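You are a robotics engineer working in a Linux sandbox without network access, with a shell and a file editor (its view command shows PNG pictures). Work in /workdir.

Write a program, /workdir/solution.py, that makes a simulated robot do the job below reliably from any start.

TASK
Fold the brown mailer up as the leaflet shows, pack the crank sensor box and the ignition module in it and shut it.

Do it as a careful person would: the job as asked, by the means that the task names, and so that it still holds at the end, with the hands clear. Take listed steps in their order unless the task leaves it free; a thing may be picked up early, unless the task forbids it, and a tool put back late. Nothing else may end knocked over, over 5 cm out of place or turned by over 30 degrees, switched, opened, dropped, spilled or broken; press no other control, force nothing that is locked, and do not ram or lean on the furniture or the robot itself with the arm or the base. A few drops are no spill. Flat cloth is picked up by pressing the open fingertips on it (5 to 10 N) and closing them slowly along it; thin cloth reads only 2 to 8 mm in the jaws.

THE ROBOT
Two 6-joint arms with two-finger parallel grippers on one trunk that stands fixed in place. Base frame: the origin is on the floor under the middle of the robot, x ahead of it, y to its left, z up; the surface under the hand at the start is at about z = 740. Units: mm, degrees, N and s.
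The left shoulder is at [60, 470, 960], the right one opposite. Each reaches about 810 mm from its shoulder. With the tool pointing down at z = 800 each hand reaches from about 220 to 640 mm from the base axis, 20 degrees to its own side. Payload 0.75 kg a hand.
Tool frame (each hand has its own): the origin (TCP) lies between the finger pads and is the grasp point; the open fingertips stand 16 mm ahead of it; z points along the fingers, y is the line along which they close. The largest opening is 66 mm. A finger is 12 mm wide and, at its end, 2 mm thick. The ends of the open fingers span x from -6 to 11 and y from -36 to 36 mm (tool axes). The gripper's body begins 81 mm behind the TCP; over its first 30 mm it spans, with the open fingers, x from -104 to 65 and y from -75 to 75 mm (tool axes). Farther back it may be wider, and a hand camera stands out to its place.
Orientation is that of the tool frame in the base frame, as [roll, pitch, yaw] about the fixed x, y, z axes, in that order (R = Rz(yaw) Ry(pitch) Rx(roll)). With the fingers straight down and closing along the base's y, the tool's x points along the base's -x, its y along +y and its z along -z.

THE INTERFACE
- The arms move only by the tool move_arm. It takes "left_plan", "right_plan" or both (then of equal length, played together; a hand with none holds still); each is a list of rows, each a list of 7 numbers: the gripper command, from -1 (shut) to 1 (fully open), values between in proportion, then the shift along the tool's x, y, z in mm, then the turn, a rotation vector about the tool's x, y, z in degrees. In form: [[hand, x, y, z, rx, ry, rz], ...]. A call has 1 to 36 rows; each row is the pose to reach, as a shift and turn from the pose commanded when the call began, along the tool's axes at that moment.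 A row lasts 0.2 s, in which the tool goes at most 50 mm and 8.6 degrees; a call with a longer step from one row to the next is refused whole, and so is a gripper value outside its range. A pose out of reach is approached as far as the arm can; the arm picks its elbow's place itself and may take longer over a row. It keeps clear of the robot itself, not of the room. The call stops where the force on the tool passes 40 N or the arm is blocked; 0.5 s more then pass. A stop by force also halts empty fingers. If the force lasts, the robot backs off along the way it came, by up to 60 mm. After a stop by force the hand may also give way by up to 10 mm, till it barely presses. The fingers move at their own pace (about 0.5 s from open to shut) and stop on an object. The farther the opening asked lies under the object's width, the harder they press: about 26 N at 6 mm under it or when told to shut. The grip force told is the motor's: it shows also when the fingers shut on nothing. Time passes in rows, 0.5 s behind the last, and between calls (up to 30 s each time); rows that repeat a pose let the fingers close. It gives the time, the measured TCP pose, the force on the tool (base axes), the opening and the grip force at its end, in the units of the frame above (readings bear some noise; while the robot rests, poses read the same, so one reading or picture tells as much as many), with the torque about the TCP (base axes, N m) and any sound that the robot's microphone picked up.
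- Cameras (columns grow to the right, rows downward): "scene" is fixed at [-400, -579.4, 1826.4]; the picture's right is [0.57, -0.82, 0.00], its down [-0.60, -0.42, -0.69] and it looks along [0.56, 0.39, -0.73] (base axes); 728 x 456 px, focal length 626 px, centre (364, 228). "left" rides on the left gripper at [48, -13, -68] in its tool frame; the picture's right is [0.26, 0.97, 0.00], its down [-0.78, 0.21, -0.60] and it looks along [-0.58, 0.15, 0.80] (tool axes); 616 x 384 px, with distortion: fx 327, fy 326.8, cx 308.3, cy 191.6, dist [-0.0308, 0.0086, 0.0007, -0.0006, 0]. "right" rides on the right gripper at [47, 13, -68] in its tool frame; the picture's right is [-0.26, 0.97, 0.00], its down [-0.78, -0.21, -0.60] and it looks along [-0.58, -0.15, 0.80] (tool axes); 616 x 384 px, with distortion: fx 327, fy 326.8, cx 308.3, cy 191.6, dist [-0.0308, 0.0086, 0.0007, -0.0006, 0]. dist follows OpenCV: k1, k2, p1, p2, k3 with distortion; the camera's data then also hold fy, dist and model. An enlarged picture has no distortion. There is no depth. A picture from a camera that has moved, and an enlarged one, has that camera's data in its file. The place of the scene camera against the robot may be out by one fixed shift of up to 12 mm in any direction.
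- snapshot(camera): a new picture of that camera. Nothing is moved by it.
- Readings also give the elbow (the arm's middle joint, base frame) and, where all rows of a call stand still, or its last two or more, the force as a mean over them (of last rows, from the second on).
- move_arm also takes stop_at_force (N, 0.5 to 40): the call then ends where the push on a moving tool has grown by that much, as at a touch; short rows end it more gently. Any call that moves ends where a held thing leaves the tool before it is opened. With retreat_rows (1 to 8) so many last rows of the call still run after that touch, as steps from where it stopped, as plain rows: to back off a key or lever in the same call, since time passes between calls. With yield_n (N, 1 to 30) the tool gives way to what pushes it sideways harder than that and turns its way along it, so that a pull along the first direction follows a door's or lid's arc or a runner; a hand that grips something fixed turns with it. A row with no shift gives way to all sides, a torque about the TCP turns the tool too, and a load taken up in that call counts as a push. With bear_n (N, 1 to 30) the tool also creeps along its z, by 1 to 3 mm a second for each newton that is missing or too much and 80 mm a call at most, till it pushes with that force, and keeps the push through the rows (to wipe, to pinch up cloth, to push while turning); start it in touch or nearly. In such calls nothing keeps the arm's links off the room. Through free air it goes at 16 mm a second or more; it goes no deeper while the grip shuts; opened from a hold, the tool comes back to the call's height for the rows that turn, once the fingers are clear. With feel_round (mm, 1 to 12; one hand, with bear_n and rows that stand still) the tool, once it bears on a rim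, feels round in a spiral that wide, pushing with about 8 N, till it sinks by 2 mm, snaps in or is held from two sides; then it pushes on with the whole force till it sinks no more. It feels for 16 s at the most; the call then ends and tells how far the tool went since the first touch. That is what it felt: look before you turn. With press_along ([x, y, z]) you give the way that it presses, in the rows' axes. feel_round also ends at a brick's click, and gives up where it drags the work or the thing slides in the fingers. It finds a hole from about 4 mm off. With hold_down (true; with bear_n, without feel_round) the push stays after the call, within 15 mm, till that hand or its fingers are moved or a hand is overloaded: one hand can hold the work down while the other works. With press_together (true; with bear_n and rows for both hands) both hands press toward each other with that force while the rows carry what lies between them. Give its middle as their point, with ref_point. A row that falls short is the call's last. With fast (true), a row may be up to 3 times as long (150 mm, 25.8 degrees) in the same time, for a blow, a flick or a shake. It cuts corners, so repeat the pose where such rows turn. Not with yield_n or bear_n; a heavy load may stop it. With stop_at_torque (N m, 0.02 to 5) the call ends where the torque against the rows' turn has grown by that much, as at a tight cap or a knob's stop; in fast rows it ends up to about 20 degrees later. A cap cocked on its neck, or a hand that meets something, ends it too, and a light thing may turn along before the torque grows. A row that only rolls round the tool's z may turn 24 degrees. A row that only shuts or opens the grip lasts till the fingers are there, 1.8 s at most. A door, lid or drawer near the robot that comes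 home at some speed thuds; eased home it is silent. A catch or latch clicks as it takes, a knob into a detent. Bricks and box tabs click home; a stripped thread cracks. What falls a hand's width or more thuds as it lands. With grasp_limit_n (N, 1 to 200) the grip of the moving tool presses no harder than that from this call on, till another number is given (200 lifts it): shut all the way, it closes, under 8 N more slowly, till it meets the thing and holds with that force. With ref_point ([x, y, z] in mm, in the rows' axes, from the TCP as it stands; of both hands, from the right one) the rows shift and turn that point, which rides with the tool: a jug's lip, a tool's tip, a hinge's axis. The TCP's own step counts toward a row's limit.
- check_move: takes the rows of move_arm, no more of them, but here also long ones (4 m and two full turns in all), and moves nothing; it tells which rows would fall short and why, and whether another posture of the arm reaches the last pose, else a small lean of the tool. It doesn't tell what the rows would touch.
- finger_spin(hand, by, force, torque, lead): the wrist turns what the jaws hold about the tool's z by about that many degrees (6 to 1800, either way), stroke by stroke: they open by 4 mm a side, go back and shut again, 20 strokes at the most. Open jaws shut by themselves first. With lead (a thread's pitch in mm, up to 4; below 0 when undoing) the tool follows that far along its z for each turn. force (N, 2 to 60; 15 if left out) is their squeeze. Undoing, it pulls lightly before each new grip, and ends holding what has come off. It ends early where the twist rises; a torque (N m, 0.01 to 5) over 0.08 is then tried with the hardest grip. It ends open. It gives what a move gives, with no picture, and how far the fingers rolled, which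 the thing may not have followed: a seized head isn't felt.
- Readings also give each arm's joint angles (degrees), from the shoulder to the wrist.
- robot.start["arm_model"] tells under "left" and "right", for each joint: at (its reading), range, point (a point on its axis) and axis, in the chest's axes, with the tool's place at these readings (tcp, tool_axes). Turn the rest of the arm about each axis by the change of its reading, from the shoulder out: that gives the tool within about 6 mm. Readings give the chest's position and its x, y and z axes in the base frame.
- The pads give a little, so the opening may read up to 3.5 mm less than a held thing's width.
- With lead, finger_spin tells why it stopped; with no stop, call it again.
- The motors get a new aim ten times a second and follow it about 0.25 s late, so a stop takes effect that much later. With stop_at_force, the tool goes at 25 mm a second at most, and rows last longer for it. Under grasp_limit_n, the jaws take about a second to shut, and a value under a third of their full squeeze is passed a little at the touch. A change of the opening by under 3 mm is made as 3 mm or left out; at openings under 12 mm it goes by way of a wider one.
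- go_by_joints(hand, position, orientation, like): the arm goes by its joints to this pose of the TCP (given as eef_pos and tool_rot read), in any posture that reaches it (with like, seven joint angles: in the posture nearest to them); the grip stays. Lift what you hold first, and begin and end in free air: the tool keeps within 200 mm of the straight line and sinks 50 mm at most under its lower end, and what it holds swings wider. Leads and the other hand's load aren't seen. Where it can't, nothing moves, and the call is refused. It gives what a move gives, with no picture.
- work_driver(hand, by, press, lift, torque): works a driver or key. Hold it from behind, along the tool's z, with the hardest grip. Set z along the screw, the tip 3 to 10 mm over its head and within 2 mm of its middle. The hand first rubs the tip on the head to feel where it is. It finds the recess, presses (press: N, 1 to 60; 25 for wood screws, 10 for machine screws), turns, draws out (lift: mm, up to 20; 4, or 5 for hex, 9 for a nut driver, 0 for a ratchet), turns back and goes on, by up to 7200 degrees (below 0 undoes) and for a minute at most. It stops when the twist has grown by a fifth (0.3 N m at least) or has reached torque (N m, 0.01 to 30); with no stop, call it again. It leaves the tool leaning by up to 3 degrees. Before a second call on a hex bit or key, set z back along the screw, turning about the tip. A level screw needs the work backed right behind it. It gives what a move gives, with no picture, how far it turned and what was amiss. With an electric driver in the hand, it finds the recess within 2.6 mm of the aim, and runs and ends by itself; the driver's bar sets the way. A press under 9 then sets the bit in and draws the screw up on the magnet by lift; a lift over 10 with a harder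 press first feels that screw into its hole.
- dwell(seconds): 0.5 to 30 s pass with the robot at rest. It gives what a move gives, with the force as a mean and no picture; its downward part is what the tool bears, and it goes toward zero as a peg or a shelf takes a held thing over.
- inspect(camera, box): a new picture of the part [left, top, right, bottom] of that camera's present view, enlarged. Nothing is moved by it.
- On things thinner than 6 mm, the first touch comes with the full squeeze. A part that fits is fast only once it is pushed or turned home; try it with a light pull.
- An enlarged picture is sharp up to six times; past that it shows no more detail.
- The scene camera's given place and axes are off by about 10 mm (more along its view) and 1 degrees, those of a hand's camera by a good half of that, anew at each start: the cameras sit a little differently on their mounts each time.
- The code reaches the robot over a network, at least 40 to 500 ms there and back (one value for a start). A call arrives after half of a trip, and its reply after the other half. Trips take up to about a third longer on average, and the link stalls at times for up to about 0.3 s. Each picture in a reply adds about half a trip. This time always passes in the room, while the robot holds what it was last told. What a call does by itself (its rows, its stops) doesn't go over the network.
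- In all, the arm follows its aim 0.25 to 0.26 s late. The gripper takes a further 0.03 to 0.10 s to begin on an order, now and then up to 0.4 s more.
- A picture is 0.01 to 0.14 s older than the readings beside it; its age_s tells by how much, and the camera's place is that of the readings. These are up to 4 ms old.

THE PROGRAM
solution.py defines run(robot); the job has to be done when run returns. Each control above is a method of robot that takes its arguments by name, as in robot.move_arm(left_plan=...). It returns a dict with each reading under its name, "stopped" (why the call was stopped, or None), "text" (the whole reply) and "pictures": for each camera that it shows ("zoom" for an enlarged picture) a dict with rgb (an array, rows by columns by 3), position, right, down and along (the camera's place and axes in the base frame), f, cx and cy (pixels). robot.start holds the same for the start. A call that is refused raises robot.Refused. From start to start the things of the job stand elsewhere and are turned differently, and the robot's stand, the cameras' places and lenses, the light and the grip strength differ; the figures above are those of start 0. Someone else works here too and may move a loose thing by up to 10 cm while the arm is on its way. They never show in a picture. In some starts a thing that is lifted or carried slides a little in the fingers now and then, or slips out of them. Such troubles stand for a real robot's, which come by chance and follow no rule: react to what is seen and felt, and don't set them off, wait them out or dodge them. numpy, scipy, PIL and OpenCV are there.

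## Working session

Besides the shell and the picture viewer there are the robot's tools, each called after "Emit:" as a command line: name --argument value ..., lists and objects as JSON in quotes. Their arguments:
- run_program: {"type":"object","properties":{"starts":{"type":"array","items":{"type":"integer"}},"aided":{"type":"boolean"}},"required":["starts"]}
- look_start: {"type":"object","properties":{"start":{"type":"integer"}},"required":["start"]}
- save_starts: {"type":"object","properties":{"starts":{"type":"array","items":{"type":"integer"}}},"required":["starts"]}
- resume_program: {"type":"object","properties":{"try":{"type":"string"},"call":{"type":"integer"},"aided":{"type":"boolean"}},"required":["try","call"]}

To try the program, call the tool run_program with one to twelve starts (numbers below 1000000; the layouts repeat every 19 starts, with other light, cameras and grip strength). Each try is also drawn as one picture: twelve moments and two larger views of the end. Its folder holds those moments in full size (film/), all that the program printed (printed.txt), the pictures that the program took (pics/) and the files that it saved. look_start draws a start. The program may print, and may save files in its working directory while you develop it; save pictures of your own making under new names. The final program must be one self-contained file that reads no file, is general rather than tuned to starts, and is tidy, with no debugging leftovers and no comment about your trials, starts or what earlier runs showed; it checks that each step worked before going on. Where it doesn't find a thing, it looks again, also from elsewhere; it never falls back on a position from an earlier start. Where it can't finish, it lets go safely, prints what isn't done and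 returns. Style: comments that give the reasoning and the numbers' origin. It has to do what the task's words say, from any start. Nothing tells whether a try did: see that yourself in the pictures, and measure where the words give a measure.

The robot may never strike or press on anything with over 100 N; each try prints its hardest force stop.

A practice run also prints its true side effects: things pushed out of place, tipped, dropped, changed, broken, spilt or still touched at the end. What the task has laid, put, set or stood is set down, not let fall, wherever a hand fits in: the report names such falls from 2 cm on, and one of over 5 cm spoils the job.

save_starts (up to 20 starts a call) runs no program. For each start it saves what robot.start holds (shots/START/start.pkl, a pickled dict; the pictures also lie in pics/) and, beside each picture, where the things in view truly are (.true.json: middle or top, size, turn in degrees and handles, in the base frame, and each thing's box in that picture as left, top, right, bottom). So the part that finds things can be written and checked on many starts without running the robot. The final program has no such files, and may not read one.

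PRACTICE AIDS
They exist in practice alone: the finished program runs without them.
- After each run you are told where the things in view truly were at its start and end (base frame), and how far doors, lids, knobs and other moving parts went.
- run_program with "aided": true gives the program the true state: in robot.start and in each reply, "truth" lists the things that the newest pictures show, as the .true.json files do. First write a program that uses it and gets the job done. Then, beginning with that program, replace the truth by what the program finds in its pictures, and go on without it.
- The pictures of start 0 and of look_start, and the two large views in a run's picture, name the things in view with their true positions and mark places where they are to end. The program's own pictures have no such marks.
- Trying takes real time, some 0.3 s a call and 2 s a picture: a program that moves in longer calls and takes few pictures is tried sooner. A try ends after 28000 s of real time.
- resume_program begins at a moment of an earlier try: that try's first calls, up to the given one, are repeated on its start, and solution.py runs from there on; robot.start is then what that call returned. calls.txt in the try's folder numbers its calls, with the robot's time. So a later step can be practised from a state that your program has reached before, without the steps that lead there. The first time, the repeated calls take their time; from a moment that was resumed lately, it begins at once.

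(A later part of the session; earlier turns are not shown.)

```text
truly, parts that move: brown mailer right wall top turns from 90 (shut) to 0 (open) degrees: 0 at the start, -1.6 to 94.8 on the way, 88.7 at the end; brown mailer right outer wall turns from 90 (shut) to 0 (open) degrees: -0 at the start, -0.1 to 90.4 on the way, 89.6 at the end; brown mailer right inner wall turns from 90 (shut) to 0 (open) degrees: 0 at the start, 0 to 111.1 on the way, 90.7 at the end; brown mailer right back ear turns from 90 (shut) to 0 (open) degrees: 0 at the start, -33.6 to 156.1 on the way, 89.5 at the end; brown mailer left front ear turns from 90 (shut) to 0 (open) degrees: -0 at the start, -26.2 to 159 on the way, 89.5 at the end; brown mailer right front ear turns from 90 (shut) to 0 (open) degrees: -0 at the start, -26.2 to 160.2 on the way, 89.5 at the end; brown mailer right lid wing turns from 90 (shut) to 0 (open) degrees: 0 at the start, -19.4 to 151.7 on the way, 89.1 at the end; brown mailer left inner wall turns from 90 (shut) to 0 (open) degrees: 0 at the start, 0 to 110.4 on the way, 90.8 at the end
The mailer is folded, packed and shut.

start 11: the program ran to its end; ended at 1158 s after 636 calls; force stops 0; side effects: none; picture: runs/057_start11/film.png
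truly, at the start (base frame, mm): brown mailer middle [349.0, 74.0, 741.0], turned -115.0 degrees; crank sensor box middle [452.0, -296.0, 749.0], turned 178.0 degrees; brown mailer inside top [352.0, 72.0, 743.0], turned -115.0 degrees; ignition module middle [326.0, 415.0, 748.0], turned -97.0 degrees; brown mailer left wall top middle [418.0, 218.0, 741.0], turned to 0.0 degrees (shut 90.0, open 0.0); brown mailer left inner wall middle [432.0, 249.0, 741.0], turned to 0.0 degrees (shut 90.0, open 0.0); brown mailer left outer wall middle [403.0, 187.0, 741.0], turned to -0.0 degrees (shut 90.0, open 0.0); brown mailer left front ear middle [322.0, 213.0, 741.0], turned to -0.0 degrees (shut 90.0, open 0.0); brown mailer left back ear middle [474.0, 140.0, 741.0], turned to 0.0 degrees (shut 90.0, open 0.0); brown mailer front wall middle [272.0, 110.0, 741.0], turned to 0.0 degrees (shut 90.0, open 0.0); brown mailer back wall middle [426.0, 37.0, 741.0], turned to -0.0 degrees (shut 90.0, open 0.0); brown mailer left lid wing middle [547.0, 96.0, 741.0], turned to 0.0 degrees (shut 90.0, open 0.0); brown mailer right wall top middle [280.0, -71.0, 741.0], turned to 0.0 degrees (shut 90.0, open 0.0); brown mailer right inner wall middle [265.0, -102.0, 741.0], turned to 0.0 degrees (shut 90.0, open 0.0); brown mailer right outer wall middle [295.0, -39.0, 741.0], turned to -0.0 degrees (shut 90.0, open 0.0); brown mailer right front ear middle [224.0, 7.0, 741.0], turned to -0.0 degrees (shut 90.0, open 0.0)
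truly, at the end (base frame, mm): brown mailer middle [365.0, -61.0, 741.0], turned -79.0 degrees; crank sensor box middle [379.0, -98.0, 752.0], turned -167.0 degrees; ignition module middle [371.0, -43.0, 751.0], turned 13.0 degrees; brown mailer left wall top middle [347.0, 28.0, 805.0], turned to 88.7 degrees (shut 90.0, open 0.0); brown mailer right wall top middle [383.0, -149.0, 805.0], turned to 89.2 degrees (shut 90.0, open 0.0); brown mailer left outer wall middle [346.0, 31.0, 773.0], turned to 89.6 degrees (shut 90.0, open 0.0); brown mailer left lid wing middle [349.0, 20.0, 779.0], turned to 89.1 degrees (shut 90.0, open 0.0); brown mailer left inner wall middle [347.0, 24.0, 774.0], turned to 90.6 degrees (shut 90.0, open 0.0); brown mailer right outer wall middle [383.0, -152.0, 773.0], turned to 89.6 degrees (shut 90.0, open 0.0); brown mailer right lid wing middle [382.0, -141.0, 779.0], turned to 89.1 degrees (shut 90.0, open 0.0); brown mailer right inner wall middle [382.0, -145.0, 774.0], turned to 90.2 degrees (shut 90.0, open 0.0); brown mailer right back ear middle [412.0, -143.0, 771.0], turned to 89.5 degrees (shut 90.0, open 0.0); brown mailer lid middle [365.0, -61.0, 802.0], turned to 91.3 degrees (shut 90.0, open 0.0); brown mailer tuck flap middle [314.0, -71.0, 772.0], turned to 88.3 degrees (shut 90.0, open 0.0); brown mailer front wall middle [311.0, -71.0, 773.0], turned to 89.2 degrees (shut 90.0, open 0.0); brown mailer back wall middle [417.0, -50.0, 773.0], turned to 91.2 degrees (shut 90.0, open 0.0)
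truly, parts that move: brown mailer left wall top turns from 90 (shut) to 0 (open) degrees: 0 at the start, -0.2 to 99.2 on the way, 88.7 at the end; brown mailer left inner wall turns from 90 (shut) to 0 (open) degrees: 0 at the start, -0.1 to 107.8 on the way, 90.6 at the end; brown mailer left outer wall turns from 90 (shut) to 0 (open) degrees: -0 at the start, -0.6 to 90.4 on the way, 89.6 at the end; brown mailer left front ear turns from 90 (shut) to 0 (open) degrees: -0 at the start, -26 to 159.7 on the way, 89.5 at the end; brown mailer left back ear turns from 90 (shut) to 0 (open) degrees: 0 at the start, -35 to 156.5 on the way, 89.5 at the end; brown mailer front wall turns from 90 (shut) to 0 (open) degrees: 0 at the start, 0 to 147.6 on the way, 89.2 at the end; brown mailer back wall turns from 90 (shut) to 0 (open) degrees: -0 at the start, -0 to 150 on the way, 91.2 at the end; brown mailer left lid wing turns from 90 (shut) to 0 (open) degrees: 0 at the start, -1.4 to 149.4 on the way, 89.1 at the end
The mailer is folded, packed and shut.

start 15: the program ran to its end; ended at 1080 s after 569 calls; force stops 0; side effects: none; picture: runs/057_start15/film.png
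truly, at the start (base frame, mm): brown mailer middle [306.0, -51.0, 741.0], turned -96.0 degrees; crank sensor box middle [462.0, -374.0, 749.0], turned -118.0 degrees; brown mailer inside top [310.0, -51.0, 743.0], turned -96.0 degrees; ignition module middle [339.0, 277.0, 748.0], turned -137.0 degrees; brown mailer right back ear middle [377.0, -173.0, 741.0], turned to 0.0 degrees (shut 90.0, open 0.0); brown mailer right lid wing middle [463.0, -174.0, 741.0], turned to 0.0 degrees (shut 90.0, open 0.0); brown mailer right wall top middle [288.0, -210.0, 741.0], turned to 0.0 degrees (shut 90.0, open 0.0); brown mailer right inner wall middle [284.0, -244.0, 741.0], turned to 0.0 degrees (shut 90.0, open 0.0); brown mailer right outer wall middle [292.0, -175.0, 741.0], turned to -0.0 degrees (shut 90.0, open 0.0); brown mailer lid middle [474.0, -70.0, 741.0], turned to -0.0 degrees (shut 90.0, open 0.0); brown mailer back wall middle [391.0, -60.0, 741.0], turned to -0.0 degrees (shut 90.0, open 0.0); brown mailer tuck flap middle [554.0, -78.0, 741.0], turned to -0.0 degrees (shut 90.0, open 0.0); brown mailer left front ear middle [235.0, 71.0, 741.0], turned to -0.0 degrees (shut 90.0, open 0.0); brown mailer left outer wall middle [319.0, 73.0, 741.0], turned to -0.0 degrees (shut 90.0, open 0.0); brown mailer left wall top middle [323.0, 108.0, 741.0], turned to 0.0 degrees (shut 90.0, open 0.0); brown mailer left inner wall middle [327.0, 142.0, 741.0], turned to 0.0 degrees (shut 90.0, open 0.0)
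truly, at the end (base frame, mm): brown mailer middle [407.0, 4.0, 741.0], turned -90.0 degrees; crank sensor box middle [413.0, -28.0, 752.0], turned -179.0 degrees; brown mailer inside top [411.0, 4.0, 743.0], turned -90.0 degrees; ignition module middle [411.0, 36.0, 751.0], turned -180.0 degrees; brown mailer right wall top middle [407.0, -86.0, 805.0], turned to 89.1 degrees (shut 90.0, open 0.0); brown mailer left wall top middle [407.0, 94.0, 805.0], turned to 88.7 degrees (shut 90.0, open 0.0); brown mailer left outer wall middle [407.0, 97.0, 773.0], turned to 89.6 degrees (shut 90.0, open 0.0); brown mailer right outer wall middle [407.0, -90.0, 773.0], turned to 89.6 degrees (shut 90.0, open 0.0); brown mailer right lid wing middle [408.0, -79.0, 779.0], turned to 89.1 degrees (shut 90.0, open 0.0); brown mailer left lid wing middle [408.0, 86.0, 779.0], turned to 89.1 degrees (shut 90.0, open 0.0); brown mailer left inner wall middle [407.0, 90.0, 774.0], turned to 90.6 degrees (shut 90.0, open 0.0); brown mailer right inner wall middle [407.0, -83.0, 774.0], turned to 90.3 degrees (shut 90.0, open 0.0); brown mailer right back ear middle [436.0, -86.0, 771.0], turned to 89.5 degrees (shut 90.0, open 0.0); brown mailer lid middle [407.0, 4.0, 802.0], turned to 91.5 degrees (shut 90.0, open 0.0); brown mailer front wall middle [353.0, 4.0, 773.0], turned to 89.4 degrees (shut 90.0, open 0.0); brown mailer tuck flap middle [356.0, 4.0, 772.0], turned to 88.1 degrees (shut 90.0, open 0.0)
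truly, parts that move: brown mailer right back ear turns from 90 (shut) to 0 (open) degrees: 0 at the start, -31 to 156.3 on the way, 89.5 at the end; brown mailer right lid wing turns from 90 (shut) to 0 (open) degrees: 0 at the start, -19 to 150.5 on the way, 89.1 at the end; brown mailer right wall top turns from 90 (shut) to 0 (open) degrees: 0 at the start, -0.4 to 94.6 on the way, 89.1 at the end; brown mailer right inner wall turns from 90 (shut) to 0 (open) degrees: 0 at the start, 0 to 110.7 on the way, 90.3 at the end; brown mailer right outer wall turns from 90 (shut) to 0 (open) degrees: -0 at the start, -0.1 to 90.5 on the way, 89.6 at the end; brown mailer lid turns from 90 (shut) to 0 (open) degrees: -0 at the start, -2 to 91.5 on the way, 91.5 at the end; brown mailer back wall turns from 90 (shut) to 0 (open) degrees: -0 at the start, -0 to 149.3 on the way, 91 at the end; brown mailer tuck flap turns from 90 (shut) to 0 (open) degrees: -0 at the start, -0.5 to 130.6 on the way, 88.1 at the end
The mailer is folded, packed and shut.

start 16: the program ran to its end; ended at 1144 s after 656 calls; force stops 0; side effects: none; picture: runs/057_start16/film.png
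truly, at the start (base frame, mm): brown mailer middle [323.0, -103.0, 741.0], turned -64.0 degrees; crank sensor box middle [415.0, -456.0, 749.0], turned 39.0 degrees; brown mailer inside top [327.0, -101.0, 743.0], turned -64.0 degrees; ignition module middle [367.0, 175.0, 748.0], turned -56.0 degrees; brown mailer right inner wall middle [407.0, -278.0, 741.0], turned to 0.0 degrees (shut 90.0, open 0.0); brown mailer right wall top middle [392.0, -247.0, 741.0], turned to 0.0 degrees (shut 90.0, open 0.0); brown mailer left back ear middle [350.0, 36.0, 741.0], turned to 0.0 degrees (shut 90.0, open 0.0); brown mailer right outer wall middle [377.0, -215.0, 741.0], turned to -0.0 degrees (shut 90.0, open 0.0); brown mailer left outer wall middle [269.0, 10.0, 741.0], turned to -0.0 degrees (shut 90.0, open 0.0); brown mailer right front ear middle [296.0, -242.0, 741.0], turned to -0.0 degrees (shut 90.0, open 0.0); brown mailer left lid wing middle [431.0, 65.0, 741.0], turned to 0.0 degrees (shut 90.0, open 0.0); brown mailer left wall top middle [254.0, 42.0, 741.0], turned to 0.0 degrees (shut 90.0, open 0.0); brown mailer back wall middle [401.0, -66.0, 741.0], turned to -0.0 degrees (shut 90.0, open 0.0); brown mailer right back ear middle [448.0, -169.0, 741.0], turned to 0.0 degrees (shut 90.0, open 0.0); brown mailer left inner wall middle [240.0, 73.0, 741.0], turned to 0.0 degrees (shut 90.0, open 0.0); brown mailer lid middle [476.0, -30.0, 741.0], turned to -0.0 degrees (shut 90.0, open 0.0)
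truly, at the end (base frame, mm): brown mailer middle [361.0, -26.0, 741.0], turned -82.0 degrees; crank sensor box middle [364.0, -58.0, 752.0], turned 8.0 degrees; ignition module middle [366.0, -3.0, 751.0], turned 11.0 degrees; brown mailer left wall top middle [348.0, 63.0, 805.0], turned to 89.5 degrees (shut 90.0, open 0.0); brown mailer right wall top middle [374.0, -115.0, 805.0], turned to 89.4 degrees (shut 90.0, open 0.0); brown mailer left outer wall middle [348.0, 67.0, 773.0], turned to 89.6 degrees (shut 90.0, open 0.0); brown mailer right outer wall middle [374.0, -119.0, 773.0], turned to 89.6 degrees (shut 90.0, open 0.0); brown mailer left lid wing middle [351.0, 56.0, 779.0], turned to 89.1 degrees (shut 90.0, open 0.0); brown mailer left inner wall middle [349.0, 60.0, 774.0], turned to 89.8 degrees (shut 90.0, open 0.0); brown mailer right lid wing middle [374.0, -107.0, 779.0], turned to 89.1 degrees (shut 90.0, open 0.0); brown mailer right inner wall middle [373.0, -112.0, 774.0], turned to 90.0 degrees (shut 90.0, open 0.0); brown mailer right back ear middle [403.0, -111.0, 771.0], turned to 89.5 degrees (shut 90.0, open 0.0); brown mailer lid middle [361.0, -26.0, 802.0], turned to 91.5 degrees (shut 90.0, open 0.0); brown mailer tuck flap middle [310.0, -33.0, 772.0], turned to 88.1 degrees (shut 90.0, open 0.0); brown mailer front wall middle [307.0, -34.0, 773.0], turned to 89.3 degrees (shut 90.0, open 0.0); brown mailer back wall middle [414.0, -19.0, 773.0], turned to 91.0 degrees (shut 90.0, open 0.0)
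truly, parts that move: brown mailer right inner wall turns from 90 (shut) to 0 (open) degrees: 0 at the start, 0 to 111.4 on the way, 90 at the end; brown mailer right wall top turns from 90 (shut) to 0 (open) degrees: 0 at the start, -0.7 to 91.9 on the way, 89.4 at the end; brown mailer left back ear turns from 90 (shut) to 0 (open) degrees: 0 at the start, -36.9 to 155.4 on the way, 89.5 at the end; brown mailer right outer wall turns from 90 (shut) to 0 (open) degrees: -0 at the start, -0.1 to 90.4 on the way, 89.6 at the end; brown mailer left outer wall turns from 90 (shut) to 0 (open) degrees: -0 at the start, -0.7 to 90.4 on the way, 89.6 at the end; brown mailer right front ear turns from 90 (shut) to 0 (open) degrees: -0 at the start, -24.8 to 155.2 on the way, 89.5 at the end; brown mailer left lid wing turns from 90 (shut) to 0 (open) degrees: 0 at the start, -0.8 to 146.4 on the way, 89.1 at the end; brown mailer left wall top turns from 90 (shut) to 0 (open) degrees: 0 at the start, -0.2 to 98.6 on the way, 89.5 at the end
The mailer is folded, packed and shut.

start 17: the program ran to its end; ended at 1215 s after 578 calls; force stops 0; side effects: none; picture: runs/057_start17/film.png
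truly, at the start (base frame, mm): brown mailer middle [358.0, 65.0, 741.0], turned -62.0 degrees; crank sensor box middle [338.0, -290.0, 749.0], turned 120.0 degrees; brown mailer inside top [361.0, 67.0, 743.0], turned -62.0 degrees; ignition module middle [547.0, 296.0, 748.0], turned 16.0 degrees; brown mailer left back ear middle [378.0, 205.0, 741.0], turned to 0.0 degrees (shut 90.0, open 0.0); brown mailer left lid wing middle [458.0, 237.0, 741.0], turned to 0.0 degrees (shut 90.0, open 0.0); brown mailer left outer wall middle [299.0, 175.0, 741.0], turned to -0.0 degrees (shut 90.0, open 0.0); brown mailer left wall top middle [282.0, 206.0, 741.0], turned to 0.0 degrees (shut 90.0, open 0.0); brown mailer left inner wall middle [266.0, 236.0, 741.0], turned to 0.0 degrees (shut 90.0, open 0.0); brown mailer back wall middle [433.0, 105.0, 741.0], turned to -0.0 degrees (shut 90.0, open 0.0); brown mailer lid middle [507.0, 144.0, 741.0], turned to -0.0 degrees (shut 90.0, open 0.0); brown mailer right front ear middle [337.0, -75.0, 741.0], turned to -0.0 degrees (shut 90.0, open 0.0); brown mailer front wall middle [282.0, 24.0, 741.0], turned to 0.0 degrees (shut 90.0, open 0.0); brown mailer tuck flap middle [578.0, 182.0, 741.0], turned to -0.0 degrees (shut 90.0, open 0.0); brown mailer right outer wall middle [416.0, -46.0, 741.0], turned to -0.0 degrees (shut 90.0, open 0.0); brown mailer left front ear middle [230.0, 125.0, 741.0], turned to -0.0 degrees (shut 90.0, open 0.0)
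truly, at the end (base frame, mm): brown mailer middle [412.0, -3.0, 741.0], turned -90.0 degrees; crank sensor box middle [415.0, -36.0, 752.0], turned 1.0 degrees; ignition module middle [414.0, 26.0, 751.0], turned -2.0 degrees; brown mailer right wall top middle [412.0, -93.0, 805.0], turned to 87.3 degrees (shut 90.0, open 0.0); brown mailer left wall top middle [412.0, 87.0, 805.0], turned to 89.6 degrees (shut 90.0, open 0.0); brown mailer left outer wall middle [412.0, 91.0, 773.0], turned to 89.6 degrees (shut 90.0, open 0.0); brown mailer right outer wall middle [412.0, -96.0, 773.0], turned to 89.6 degrees (shut 90.0, open 0.0); brown mailer right lid wing middle [413.0, -85.0, 779.0], turned to 89.1 degrees (shut 90.0, open 0.0); brown mailer left lid wing middle [413.0, 79.0, 779.0], turned to 89.1 degrees (shut 90.0, open 0.0); brown mailer left inner wall middle [412.0, 83.0, 774.0], turned to 89.8 degrees (shut 90.0, open 0.0); brown mailer right inner wall middle [412.0, -89.0, 774.0], turned to 92.0 degrees (shut 90.0, open 0.0); brown mailer right back ear middle [442.0, -93.0, 771.0], turned to 89.5 degrees (shut 90.0, open 0.0); brown mailer lid middle [413.0, -3.0, 802.0], turned to 91.5 degrees (shut 90.0, open 0.0); brown mailer tuck flap middle [361.0, -3.0, 772.0], turned to 88.1 degrees (shut 90.0, open 0.0); brown mailer front wall middle [358.0, -3.0, 773.0], turned to 89.4 degrees (shut 90.0, open 0.0); brown mailer back wall middle [465.0, -3.0, 773.0], turned to 91.0 degrees (shut 90.0, open 0.0)
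truly, parts that move: brown mailer left back ear turns from 90 (shut) to 0 (open) degrees: 0 at the start, -34.1 to 154.9 on the way, 89.5 at the end; brown mailer left lid wing turns from 90 (shut) to 0 (open) degrees: 0 at the start, 0 to 148.3 on the way, 89.1 at the end; brown mailer left outer wall turns from 90 (shut) to 0 (open) degrees: -0 at the start, -0.1 to 90.4 on the way, 89.6 at the end; brown mailer left wall top turns from 90 (shut) to 0 (open) degrees: 0 at the start, -1.6 to 98.5 on the way, 89.6 at the end; brown mailer left inner wall turns from 90 (shut) to 0 (open) degrees: 0 at the start, 0 to 110.9 on the way, 89.8 at the end; brown mailer back wall turns from 90 (shut) to 0 (open) degrees: -0 at the start, -0 to 149.6 on the way, 91 at the end; brown mailer lid turns from 90 (shut) to 0 (open) degrees: -0 at the start, -1.7 to 91.5 on the way, 91.5 at the end; brown mailer right front ear turns from 90 (shut) to 0 (open) degrees: -0 at the start, -29.8 to 158.3 on the way, 89.5 at the end
The mailer is folded, packed and shut.

start 18: the program ran to its end; ended at 1284 s after 653 calls; force stops 0; side effects: none; picture: runs/057_start18/film.png
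truly, at the start (base frame, mm): brown mailer middle [321.0, 61.0, 741.0], turned -107.0 degrees; crank sensor box middle [370.0, -220.0, 749.0], turned 45.0 degrees; brown mailer inside top [324.0, 60.0, 743.0], turned -107.0 degrees; ignition module middle [284.0, 323.0, 748.0], turned 41.0 degrees; brown mailer right back ear middle [369.0, -72.0, 741.0], turned to 0.0 degrees (shut 90.0, open 0.0); brown mailer right lid wing middle [453.0, -89.0, 741.0], turned to 0.0 degrees (shut 90.0, open 0.0); brown mailer right wall top middle [275.0, -92.0, 741.0], turned to 0.0 degrees (shut 90.0, open 0.0); brown mailer right outer wall middle [285.0, -59.0, 741.0], turned to -0.0 degrees (shut 90.0, open 0.0); brown mailer right inner wall middle [265.0, -125.0, 741.0], turned to 0.0 degrees (shut 90.0, open 0.0); brown mailer left inner wall middle [376.0, 247.0, 741.0], turned to 0.0 degrees (shut 90.0, open 0.0); brown mailer left wall top middle [366.0, 214.0, 741.0], turned to 0.0 degrees (shut 90.0, open 0.0); brown mailer back wall middle [403.0, 36.0, 741.0], turned to -0.0 degrees (shut 90.0, open 0.0); brown mailer lid middle [483.0, 12.0, 741.0], turned to -0.0 degrees (shut 90.0, open 0.0); brown mailer left outer wall middle [356.0, 180.0, 741.0], turned to -0.0 degrees (shut 90.0, open 0.0); brown mailer left back ear middle [434.0, 146.0, 741.0], turned to 0.0 degrees (shut 90.0, open 0.0); brown mailer tuck flap middle [560.0, -11.0, 741.0], turned to -0.0 degrees (shut 90.0, open 0.0)
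truly, at the end (base frame, mm): brown mailer middle [373.0, -47.0, 741.0], turned -78.0 degrees; crank sensor box middle [386.0, -81.0, 752.0], turned 14.0 degrees; ignition module middle [373.0, -22.0, 751.0], turned 10.0 degrees; brown mailer left wall top middle [354.0, 41.0, 805.0], turned to 89.0 degrees (shut 90.0, open 0.0); brown mailer right wall top middle [392.0, -135.0, 805.0], turned to 89.1 degrees (shut 90.0, open 0.0); brown mailer left outer wall middle [354.0, 45.0, 773.0], turned to 89.6 degrees (shut 90.0, open 0.0); brown mailer right outer wall middle [392.0, -138.0, 773.0], turned to 89.6 degrees (shut 90.0, open 0.0); brown mailer left lid wing middle [357.0, 34.0, 779.0], turned to 89.1 degrees (shut 90.0, open 0.0); brown mailer left inner wall middle [355.0, 38.0, 774.0], turned to 90.3 degrees (shut 90.0, open 0.0); brown mailer right lid wing middle [391.0, -127.0, 779.0], turned to 89.1 degrees (shut 90.0, open 0.0); brown mailer right inner wall middle [391.0, -131.0, 774.0], turned to 90.2 degrees (shut 90.0, open 0.0); brown mailer right back ear middle [421.0, -129.0, 771.0], turned to 89.5 degrees (shut 90.0, open 0.0); brown mailer lid middle [373.0, -47.0, 802.0], turned to 91.3 degrees (shut 90.0, open 0.0); brown mailer tuck flap middle [323.0, -58.0, 772.0], turned to 88.3 degrees (shut 90.0, open 0.0); brown mailer front wall middle [320.0, -58.0, 773.0], turned to 89.2 degrees (shut 90.0, open 0.0); brown mailer back wall middle [425.0, -36.0, 773.0], turned to 91.2 degrees (shut 90.0, open 0.0)
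truly, parts that move: brown mailer right back ear turns from 90 (shut) to 0 (open) degrees: 0 at the start, -49.1 to 155.9 on the way, 89.5 at the end; brown mailer right lid wing turns from 90 (shut) to 0 (open) degrees: 0 at the start, -19.6 to 148.7 on the way, 89.1 at the end; brown mailer right wall top turns from 90 (shut) to 0 (open) degrees: 0 at the start, -0.2 to 98.9 on the way, 89.1 at the end; brown mailer right outer wall turns from 90 (shut) to 0 (open) degrees: -0 at the start, -0.1 to 90.5 on the way, 89.6 at the end; brown mailer right inner wall turns from 90 (shut) to 0 (open) degrees: 0 at the start, 0 to 111 on the way, 90.2 at the end; brown mailer left inner wall turns from 90 (shut) to 0 (open) degrees: 0 at the start, 0 to 110.6 on the way, 90.3 at the end; brown mailer left wall top turns from 90 (shut) to 0 (open) degrees: 0 at the start, -0.2 to 99.1 on the way, 89 at the end; brown mailer back wall turns from 90 (shut) to 0 (open) degrees: -0 at the start, -0 to 153.4 on the way, 91.2 at the end
Trying again: the ignition module is not in the hand
The mailer is folded, packed and shut.

start 0: the program ran to its end; ended at 1412 s after 656 calls; force stops 1, the hardest at 42 N; side effects: none; picture: runs/057_start0/film.png
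truly, at the start (base frame, mm): brown mailer middle [309.0, -155.0, 741.0], turned -57.0 degrees; crank sensor box middle [351.0, -497.0, 749.0], turned -80.0 degrees; brown mailer inside top [312.0, -153.0, 743.0], turned -57.0 degrees; ignition module middle [356.0, 252.0, 748.0], turned 79.0 degrees; brown mailer left back ear middle [317.0, -14.0, 741.0], turned to 0.0 degrees (shut 90.0, open 0.0); brown mailer left lid wing middle [394.0, 25.0, 741.0], turned to 0.0 degrees (shut 90.0, open 0.0); brown mailer back wall middle [381.0, -109.0, 741.0], turned to -0.0 degrees (shut 90.0, open 0.0); brown mailer lid middle [451.0, -63.0, 741.0], turned to -0.0 degrees (shut 90.0, open 0.0); brown mailer left outer wall middle [241.0, -51.0, 741.0], turned to -0.0 degrees (shut 90.0, open 0.0); brown mailer left wall top middle [222.0, -21.0, 741.0], turned to 0.0 degrees (shut 90.0, open 0.0); brown mailer left inner wall middle [203.0, 7.0, 741.0], turned to 0.0 degrees (shut 90.0, open 0.0); brown mailer tuck flap middle [518.0, -20.0, 741.0], turned to -0.0 degrees (shut 90.0, open 0.0); brown mailer right inner wall middle [415.0, -318.0, 741.0], turned to 0.0 degrees (shut 90.0, open 0.0); brown mailer right wall top middle [396.0, -290.0, 741.0], turned to 0.0 degrees (shut 90.0, open 0.0); brown mailer right outer wall middle [377.0, -260.0, 741.0], turned to -0.0 degrees (shut 90.0, open 0.0); brown mailer right front ear middle [300.0, -297.0, 741.0], turned to -0.0 degrees (shut 90.0, open 0.0)
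truly, at the end (base frame, mm): brown mailer middle [354.0, -39.0, 741.0], turned -80.0 degrees; crank sensor box middle [360.0, -68.0, 752.0], turned 8.0 degrees; ignition module middle [361.0, -17.0, 751.0], turned -166.0 degrees; brown mailer left wall top middle [339.0, 49.0, 805.0], turned to 89.5 degrees (shut 90.0, open 0.0); brown mailer right wall top middle [370.0, -128.0, 805.0], turned to 88.9 degrees (shut 90.0, open 0.0); brown mailer left outer wall middle [338.0, 53.0, 773.0], turned to 89.6 degrees (shut 90.0, open 0.0); brown mailer left lid wing middle [341.0, 42.0, 779.0], turned to 89.1 degrees (shut 90.0, open 0.0); brown mailer left inner wall middle [340.0, 46.0, 774.0], turned to 89.8 degrees (shut 90.0, open 0.0); brown mailer right outer wall middle [371.0, -131.0, 773.0], turned to 89.6 degrees (shut 90.0, open 0.0); brown mailer right lid wing middle [370.0, -120.0, 779.0], turned to 89.1 degrees (shut 90.0, open 0.0); brown mailer right inner wall middle [369.0, -124.0, 774.0], turned to 90.4 degrees (shut 90.0, open 0.0); brown mailer right back ear middle [399.0, -123.0, 771.0], turned to 89.5 degrees (shut 90.0, open 0.0); brown mailer lid middle [355.0, -39.0, 802.0], turned to 91.3 degrees (shut 90.0, open 0.0); brown mailer tuck flap middle [304.0, -48.0, 772.0], turned to 88.3 degrees (shut 90.0, open 0.0); brown mailer front wall middle [301.0, -49.0, 773.0], turned to 89.2 degrees (shut 90.0, open 0.0); brown mailer back wall middle [407.0, -30.0, 773.0], turned to 91.2 degrees (shut 90.0, open 0.0)
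truly, parts that move: brown mailer left back ear turns from 90 (shut) to 0 (open) degrees: 0 at the start, -34.9 to 155.5 on the way, 89.5 at the end; brown mailer left lid wing turns from 90 (shut) to 0 (open) degrees: 0 at the start, -1.4 to 149.8 on the way, 89.1 at the end; brown mailer back wall turns from 90 (shut) to 0 (open) degrees: -0 at the start, -0 to 149.7 on the way, 91.2 at the end; brown mailer lid turns from 90 (shut) to 0 (open) degrees: -0 at the start, -1.6 to 91.3 on the way, 91.3 at the end; brown mailer left outer wall turns from 90 (shut) to 0 (open) degrees: -0 at the start, -0.4 to 90.4 on the way, 89.6 at the end; brown mailer left wall top turns from 90 (shut) to 0 (open) degrees: 0 at the start, -0.2 to 98.9 on the way, 89.5 at the end; brown mailer left inner wall turns from 90 (shut) to 0 (open) degrees: 0 at the start, 0 to 110.4 on the way, 89.8 at the end; brown mailer tuck flap turns from 90 (shut) to 0 (open) degrees: -0 at the start, -0.2 to 126.9 on the way, 88.3 at the end
The mailer is folded, packed and shut.

start 1: the program ran to its end; ended at 1265 s after 635 calls; force stops 0; side effects: none; picture: runs/057_start1/film.png
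truly, at the start (base frame, mm): brown mailer middle [354.0, -11.0, 741.0], turned -97.0 degrees; crank sensor box middle [348.0, -336.0, 749.0], turned 139.0 degrees; brown mailer inside top [358.0, -11.0, 743.0], turned -97.0 degrees; ignition module middle [453.0, 235.0, 750.0], turned -117.0 degrees; brown mailer right outer wall middle [340.0, -135.0, 741.0], turned to -0.0 degrees (shut 90.0, open 0.0); brown mailer right wall top middle [336.0, -169.0, 741.0], turned to 0.0 degrees (shut 90.0, open 0.0); brown mailer right inner wall middle [332.0, -203.0, 741.0], turned to 0.0 degrees (shut 90.0, open 0.0); brown mailer right front ear middle [257.0, -114.0, 742.0], turned to -0.0 degrees (shut 90.0, open 0.0); brown mailer right back ear middle [425.0, -133.0, 741.0], turned to 0.0 degrees (shut 90.0, open 0.0); brown mailer left outer wall middle [368.0, 114.0, 741.0], turned to -0.0 degrees (shut 90.0, open 0.0); brown mailer left front ear middle [283.0, 112.0, 742.0], turned to -0.0 degrees (shut 90.0, open 0.0); brown mailer left wall top middle [372.0, 148.0, 741.0], turned to -0.0 degrees (shut 90.0, open 0.0); brown mailer front wall middle [269.0, -1.0, 742.0], turned to -0.0 degrees (shut 90.0, open 0.0); brown mailer left inner wall middle [376.0, 182.0, 741.0], turned to -0.0 degrees (shut 90.0, open 0.0); brown mailer left back ear middle [450.0, 93.0, 741.0], turned to 0.0 degrees (shut 90.0, open 0.0); brown mailer back wall middle [439.0, -20.0, 741.0], turned to 0.0 degrees (shut 90.0, open 0.0)
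truly, at the end (base frame, mm): brown mailer middle [361.0, -12.0, 741.0], turned -83.0 degrees; crank sensor box middle [362.0, -46.0, 752.0], turned -171.0 degrees; ignition module middle [362.0, 19.0, 751.0], turned 6.0 degrees; brown mailer left wall top middle [350.0, 78.0, 805.0], turned to 89.5 degrees (shut 90.0, open 0.0); brown mailer right wall top middle [372.0, -102.0, 805.0], turned to 88.9 degrees (shut 90.0, open 0.0); brown mailer left outer wall middle [350.0, 81.0, 773.0], turned to 89.6 degrees (shut 90.0, open 0.0); brown mailer right outer wall middle [372.0, -105.0, 773.0], turned to 89.6 degrees (shut 90.0, open 0.0); brown mailer left lid wing middle [352.0, 70.0, 779.0], turned to 89.1 degrees (shut 90.0, open 0.0); brown mailer left inner wall middle [351.0, 74.0, 774.0], turned to 89.9 degrees (shut 90.0, open 0.0); brown mailer right lid wing middle [372.0, -94.0, 779.0], turned to 89.1 degrees (shut 90.0, open 0.0); brown mailer right inner wall middle [372.0, -98.0, 774.0], turned to 90.5 degrees (shut 90.0, open 0.0); brown mailer right back ear middle [401.0, -98.0, 771.0], turned to 89.5 degrees (shut 90.0, open 0.0); brown mailer lid middle [361.0, -12.0, 802.0], turned to 91.5 degrees (shut 90.0, open 0.0); brown mailer tuck flap middle [310.0, -18.0, 772.0], turned to 88.1 degrees (shut 90.0, open 0.0); brown mailer front wall middle [307.0, -19.0, 773.0], turned to 89.3 degrees (shut 90.0, open 0.0); brown mailer back wall middle [414.0, -5.0, 773.0], turned to 91.0 degrees (shut 90.0, open 0.0)
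truly, parts that move: brown mailer right outer wall turns from 90 (shut) to 0 (open) degrees: -0 at the start, -0.1 to 90.4 on the way, 89.6 at the end; brown mailer right wall top turns from 90 (shut) to 0 (open) degrees: 0 at the start, -1.6 to 98.8 on the way, 88.9 at the end; brown mailer right inner wall turns from 90 (shut) to 0 (open) degrees: 0 at the start, 0 to 110.5 on the way, 90.5 at the end; brown mailer right front ear turns from 90 (shut) to 0 (open) degrees: -0 at the start, -24.6 to 159.5 on the way, 89.5 at the end; brown mailer right back ear turns from 90 (shut) to 0 (open) degrees: 0 at the start, -48.8 to 154.2 on the way, 89.5 at the end; brown mailer left outer wall turns from 90 (shut) to 0 (open) degrees: -0 at the start, -0.1 to 90.4 on the way, 89.6 at the end; brown mailer left front ear turns from 90 (shut) to 0 (open) degrees: -0 at the start, -24.6 to 156.8 on the way, 89.5 at the end; brown mailer left wall top turns from 90 (shut) to 0 (open) degrees: -0 at the start, -1.6 to 99.1 on the way, 89.5 at the end
The mailer is folded, packed and shut.

start 3: the program ran to its end; ended at 1111 s after 629 calls; force stops 0; side effects: none; picture: runs/057_start3/film.png
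truly, at the start (base frame, mm): brown mailer middle [356.0, 113.0, 741.0], turned -88.0 degrees; crank sensor box middle [495.0, -188.0, 749.0], turned -142.0 degrees; brown mailer inside top [360.0, 113.0, 743.0], turned -88.0 degrees; ignition module middle [381.0, 425.0, 748.0], turned -135.0 degrees; brown mailer right front ear middle [276.0, -4.0, 741.0], turned to -0.0 degrees (shut 90.0, open 0.0); brown mailer right outer wall middle [360.0, -12.0, 741.0], turned to -0.0 degrees (shut 90.0, open 0.0); brown mailer right wall top middle [362.0, -47.0, 741.0], turned to 0.0 degrees (shut 90.0, open 0.0); brown mailer right inner wall middle [363.0, -81.0, 741.0], turned to 0.0 degrees (shut 90.0, open 0.0); brown mailer front wall middle [270.0, 110.0, 741.0], turned to 0.0 degrees (shut 90.0, open 0.0); brown mailer right back ear middle [444.0, 2.0, 741.0], turned to 0.0 degrees (shut 90.0, open 0.0); brown mailer left wall top middle [350.0, 273.0, 741.0], turned to 0.0 degrees (shut 90.0, open 0.0); brown mailer left inner wall middle [348.0, 307.0, 741.0], turned to 0.0 degrees (shut 90.0, open 0.0); brown mailer left outer wall middle [351.0, 238.0, 741.0], turned to -0.0 degrees (shut 90.0, open 0.0); brown mailer left back ear middle [435.0, 230.0, 741.0], turned to 0.0 degrees (shut 90.0, open 0.0); brown mailer left front ear middle [267.0, 223.0, 741.0], turned to -0.0 degrees (shut 90.0, open 0.0); brown mailer back wall middle [441.0, 116.0, 741.0], turned to -0.0 degrees (shut 90.0, open 0.0)
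truly, at the end (base frame, mm): brown mailer middle [358.0, -14.0, 741.0], turned -87.0 degrees; crank sensor box middle [365.0, -44.0, 752.0], turned -175.0 degrees; ignition module middle [367.0, 21.0, 751.0], turned -177.0 degrees; brown mailer right wall top middle [363.0, -104.0, 805.0], turned to 90.0 degrees (shut 90.0, open 0.0); brown mailer left wall top middle [353.0, 76.0, 804.0], turned to 90.9 degrees (shut 90.0, open 0.0); brown mailer right outer wall middle [363.0, -108.0, 773.0], turned to 89.6 degrees (shut 90.0, open 0.0); brown mailer left outer wall middle [352.0, 79.0, 773.0], turned to 89.6 degrees (shut 90.0, open 0.0); brown mailer right lid wing middle [364.0, -96.0, 779.0], turned to 89.1 degrees (shut 90.0, open 0.0); brown mailer right inner wall middle [363.0, -101.0, 774.0], turned to 89.4 degrees (shut 90.0, open 0.0); brown mailer left lid wing middle [354.0, 68.0, 779.0], turned to 89.0 degrees (shut 90.0, open 0.0); brown mailer left inner wall middle [353.0, 72.0, 773.0], turned to 88.4 degrees (shut 90.0, open 0.0); brown mailer right back ear middle [393.0, -103.0, 771.0], turned to 89.5 degrees (shut 90.0, open 0.0); brown mailer lid middle [358.0, -14.0, 802.0], turned to 91.5 degrees (shut 90.0, open 0.0); brown mailer tuck flap middle [307.0, -17.0, 772.0], turned to 88.1 degrees (shut 90.0, open 0.0); brown mailer front wall middle [304.0, -18.0, 773.0], turned to 89.3 degrees (shut 90.0, open 0.0); brown mailer back wall middle [411.0, -11.0, 773.0], turned to 91.0 degrees (shut 90.0, open 0.0)
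truly, parts that move: brown mailer right front ear turns from 90 (shut) to 0 (open) degrees: -0 at the start, -26.9 to 160 on the way, 89.5 at the end; brown mailer right outer wall turns from 90 (shut) to 0 (open) degrees: -0 at the start, -0.1 to 90.4 on the way, 89.6 at the end; brown mailer right wall top turns from 90 (shut) to 0 (open) degrees: 0 at the start, -0.2 to 97.6 on the way, 90 at the end; brown mailer right inner wall turns from 90 (shut) to 0 (open) degrees: 0 at the start, 0 to 110.8 on the way, 89.4 at the end; brown mailer front wall turns from 90 (shut) to 0 (open) degrees: 0 at the start, 0 to 148.2 on the way, 89.3 at the end; brown mailer right back ear turns from 90 (shut) to 0 (open) degrees: 0 at the start, -36.6 to 156.6 on the way, 89.5 at the end; brown mailer left wall top turns from 90 (shut) to 0 (open) degrees: 0 at the start, -0.3 to 99.1 on the way, 90.9 at the end; brown mailer left inner wall turns from 90 (shut) to 0 (open) degrees: 0 at the start, 0 to 107.5 on the way, 88.4 at the end
The mailer is folded, packed and shut.

start 4: the program ran to its end; ended at 1099 s after 635 calls; force stops 0; side effects: none; picture: runs/057_start4/film.png
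truly, at the start (base frame, mm): brown mailer middle [314.0, 37.0, 741.0], turned -104.0 degrees; crank sensor box middle [549.0, -250.0, 749.0], turned 88.0 degrees; brown mailer inside top [318.0, 36.0, 743.0], turned -104.0 degrees; ignition module middle [293.0, 405.0, 748.0], turned -1.0 degrees; brown mailer left inner wall middle [363.0, 225.0, 741.0], turned to 0.0 degrees (shut 90.0, open 0.0); brown mailer right outer wall middle [283.0, -84.0, 741.0], turned to -0.0 degrees (shut 90.0, open 0.0); brown mailer right wall top middle [274.0, -117.0, 741.0], turned to 0.0 degrees (shut 90.0, open 0.0); brown mailer left wall top middle [354.0, 192.0, 741.0], turned to 0.0 degrees (shut 90.0, open 0.0); brown mailer right inner wall middle [266.0, -151.0, 741.0], turned to 0.0 degrees (shut 90.0, open 0.0); brown mailer right front ear middle [204.0, -52.0, 741.0], turned to -0.0 degrees (shut 90.0, open 0.0); brown mailer right back ear middle [367.0, -94.0, 741.0], turned to 0.0 degrees (shut 90.0, open 0.0); brown mailer left back ear middle [424.0, 127.0, 741.0], turned to 0.0 degrees (shut 90.0, open 0.0); brown mailer left outer wall middle [345.0, 158.0, 741.0], turned to -0.0 degrees (shut 90.0, open 0.0); brown mailer front wall middle [232.0, 59.0, 741.0], turned to 0.0 degrees (shut 90.0, open 0.0); brown mailer back wall middle [397.0, 16.0, 741.0], turned to -0.0 degrees (shut 90.0, open 0.0); brown mailer left lid wing middle [505.0, 97.0, 741.0], turned to 0.0 degrees (shut 90.0, open 0.0)
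truly, at the end (base frame, mm): brown mailer middle [376.0, -50.0, 741.0], turned -77.0 degrees; crank sensor box middle [390.0, -84.0, 752.0], turned 15.0 degrees; ignition module middle [380.0, -19.0, 751.0], turned 21.0 degrees; brown mailer right wall top middle [397.0, -138.0, 805.0], turned to 88.3 degrees (shut 90.0, open 0.0); brown mailer left wall top middle [356.0, 37.0, 804.0], turned to 93.3 degrees (shut 90.0, open 0.0); brown mailer right outer wall middle [397.0, -142.0, 773.0], turned to 89.6 degrees (shut 90.0, open 0.0); brown mailer left outer wall middle [355.0, 41.0, 773.0], turned to 89.6 degrees (shut 90.0, open 0.0); brown mailer right lid wing middle [396.0, -130.0, 779.0], turned to 89.1 degrees (shut 90.0, open 0.0); brown mailer right inner wall middle [396.0, -135.0, 774.0], turned to 91.0 degrees (shut 90.0, open 0.0); brown mailer left lid wing middle [359.0, 30.0, 779.0], turned to 89.0 degrees (shut 90.0, open 0.0); brown mailer left inner wall middle [357.0, 34.0, 773.0], turned to 86.0 degrees (shut 90.0, open 0.0); brown mailer right back ear middle [426.0, -132.0, 771.0], turned to 89.5 degrees (shut 90.0, open 0.0); brown mailer lid middle [377.0, -50.0, 802.0], turned to 91.5 degrees (shut 90.0, open 0.0); brown mailer tuck flap middle [326.0, -62.0, 772.0], turned to 88.1 degrees (shut 90.0, open 0.0); brown mailer front wall middle [323.0, -63.0, 773.0], turned to 89.4 degrees (shut 90.0, open 0.0); brown mailer back wall middle [428.0, -38.0, 773.0], turned to 91.0 degrees (shut 90.0, open 0.0)
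truly, parts that move: brown mailer left inner wall turns from 90 (shut) to 0 (open) degrees: 0 at the start, 0 to 106.9 on the way, 86 at the end; brown mailer right outer wall turns from 90 (shut) to 0 (open) degrees: -0 at the start, -0.1 to 90.8 on the way, 89.6 at the end; brown mailer right wall top turns from 90 (shut) to 0 (open) degrees: 0 at the start, -0.5 to 96 on the way, 88.3 at the end; brown mailer left wall top turns from 90 (shut) to 0 (open) degrees: 0 at the start, -0.6 to 99.1 on the way, 93.3 at the end; brown mailer right inner wall turns from 90 (shut) to 0 (open) degrees: 0 at the start, 0 to 111.6 on the way, 91 at the end; brown mailer right front ear turns from 90 (shut) to 0 (open) degrees: -0 at the start, -27.7 to 157.5 on the way, 89.5 at the end; brown mailer right back ear turns from 90 (shut) to 0 (open) degrees: 0 at the start, -28.4 to 156.5 on the way, 89.5 at the end; brown mailer left back ear turns from 90 (shut) to 0 (open) degrees: 0 at the start, -28.4 to 156.6 on the way, 89.5 at the end
Trying again: the ignition module is not in the hand
The mailer is folded, packed and shut.
```

```bash
cd /workdir; cp -r src dev/src_057; cat lg.sh; for s in 2 6 8 11 15 16 17 18 0 1 3 4; do echo "== $s"; grep -E "AGAIN|BLOCKED|STOP|FAILED" runs/057_start$s/log.txt | cut -c1-150; done
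```

```text
#!/bin/sh
# compact logs of the runs whose folder starts with $1
for d in $(ls -d runs/$1 2>/dev/null || ls -d runs/$1*); do echo "== $d"; python3 - $d <<'P'
import sys,re
o=''
for l in open(sys.argv[1]+'/log.txt'):
    l=re.sub(r'\s+',' ',l.rstrip()) 
    o+=(' |' if l.startswith(' ') else '\n')+l
print(o.replace('[ ','[').strip())
P
done
== 2
curl the right side AGAIN (351, 606s)
curl the right side AGAIN (362, 626s)
FAILED could not curl the right side
== 6
curl the left side AGAIN (400, 828s)
   STOP 582 stopped in row 16 (right hand): the held thing left the tool; the commanded pose is now the measured one
shut the lid AGAIN (594, 1245s)
press the lid home AGAIN (630, 1330s)
== 8
slide AGAIN (129, 166s)
   STOP 593 stopped in row 1 (right hand): the held thing left the tool; the commanded pose is now the measured one
== 11
slide AGAIN (118, 163s)
   STOP 595 stopped in row 4 (right hand): the held thing left the tool; the commanded pose is now the measured one
shut the lid AGAIN (605, 1099s)
   STOP 619 stopped in row 26 (right hand): the held thing left the tool; the commanded pose is now the measured one
== 15
== 16
slide AGAIN (125, 160s)
raise the left side AGAIN (429, 742s)
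   STOP 617 stopped in row 3 (right hand): the held thing left the tool; the commanded pose is now the measured one
shut the lid AGAIN (627, 1091s)
== 17
slide AGAIN (112, 189s)
== 18
   STOP 67 stopped in row 13 (left hand): the held thing left the tool; the commanded pose is now the measured one
BLOCKED the ignition module is not in the hand
slide AGAIN (133, 210s)
   STOP 612 stopped in row 16 (right hand): the held thing left the tool; the commanded pose is now the measured one
shut the lid AGAIN (624, 1226s)
   STOP 636 stopped in row 26 (right hand): the held thing left the tool; the commanded pose is now the measured one
== 0
slide AGAIN (122, 210s)
   STOP 380 stopped in row 12 (left hand): the force on the tool passed its limit at 42 N (the readings are from after the stop); the commanded pose i
BLOCKED stopped in row 12 (left hand): the force on the tool passed its limit at 42 N (the readings are from after the stop); the commanded pose is no
roll in the right side AGAIN (388, 835s)
   STOP 616 stopped in row 3 (right hand): the held thing left the tool; the commanded pose is now the measured one
shut the lid AGAIN (625, 1344s)
   STOP 639 stopped in row 26 (right hand): the held thing left the tool; the commanded pose is now the measured one
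== 1
   STOP 598 stopped in row 1 (right hand): the held thing left the tool; the commanded pose is now the measured one
shut the lid AGAIN (607, 1206s)
== 3
slide AGAIN (119, 151s)
   STOP 574 stopped in row 4 (right hand): the held thing left the tool; the commanded pose is now the measured one
shut the lid AGAIN (584, 1013s)
press the lid home AGAIN (619, 1085s)
== 4
   STOP 67 stopped in row 9 (left hand): the held thing left the tool; the commanded pose is now the measured one
BLOCKED the ignition module is not in the hand
slide AGAIN (132, 173s)
shut the lid AGAIN (610, 1051s)
```

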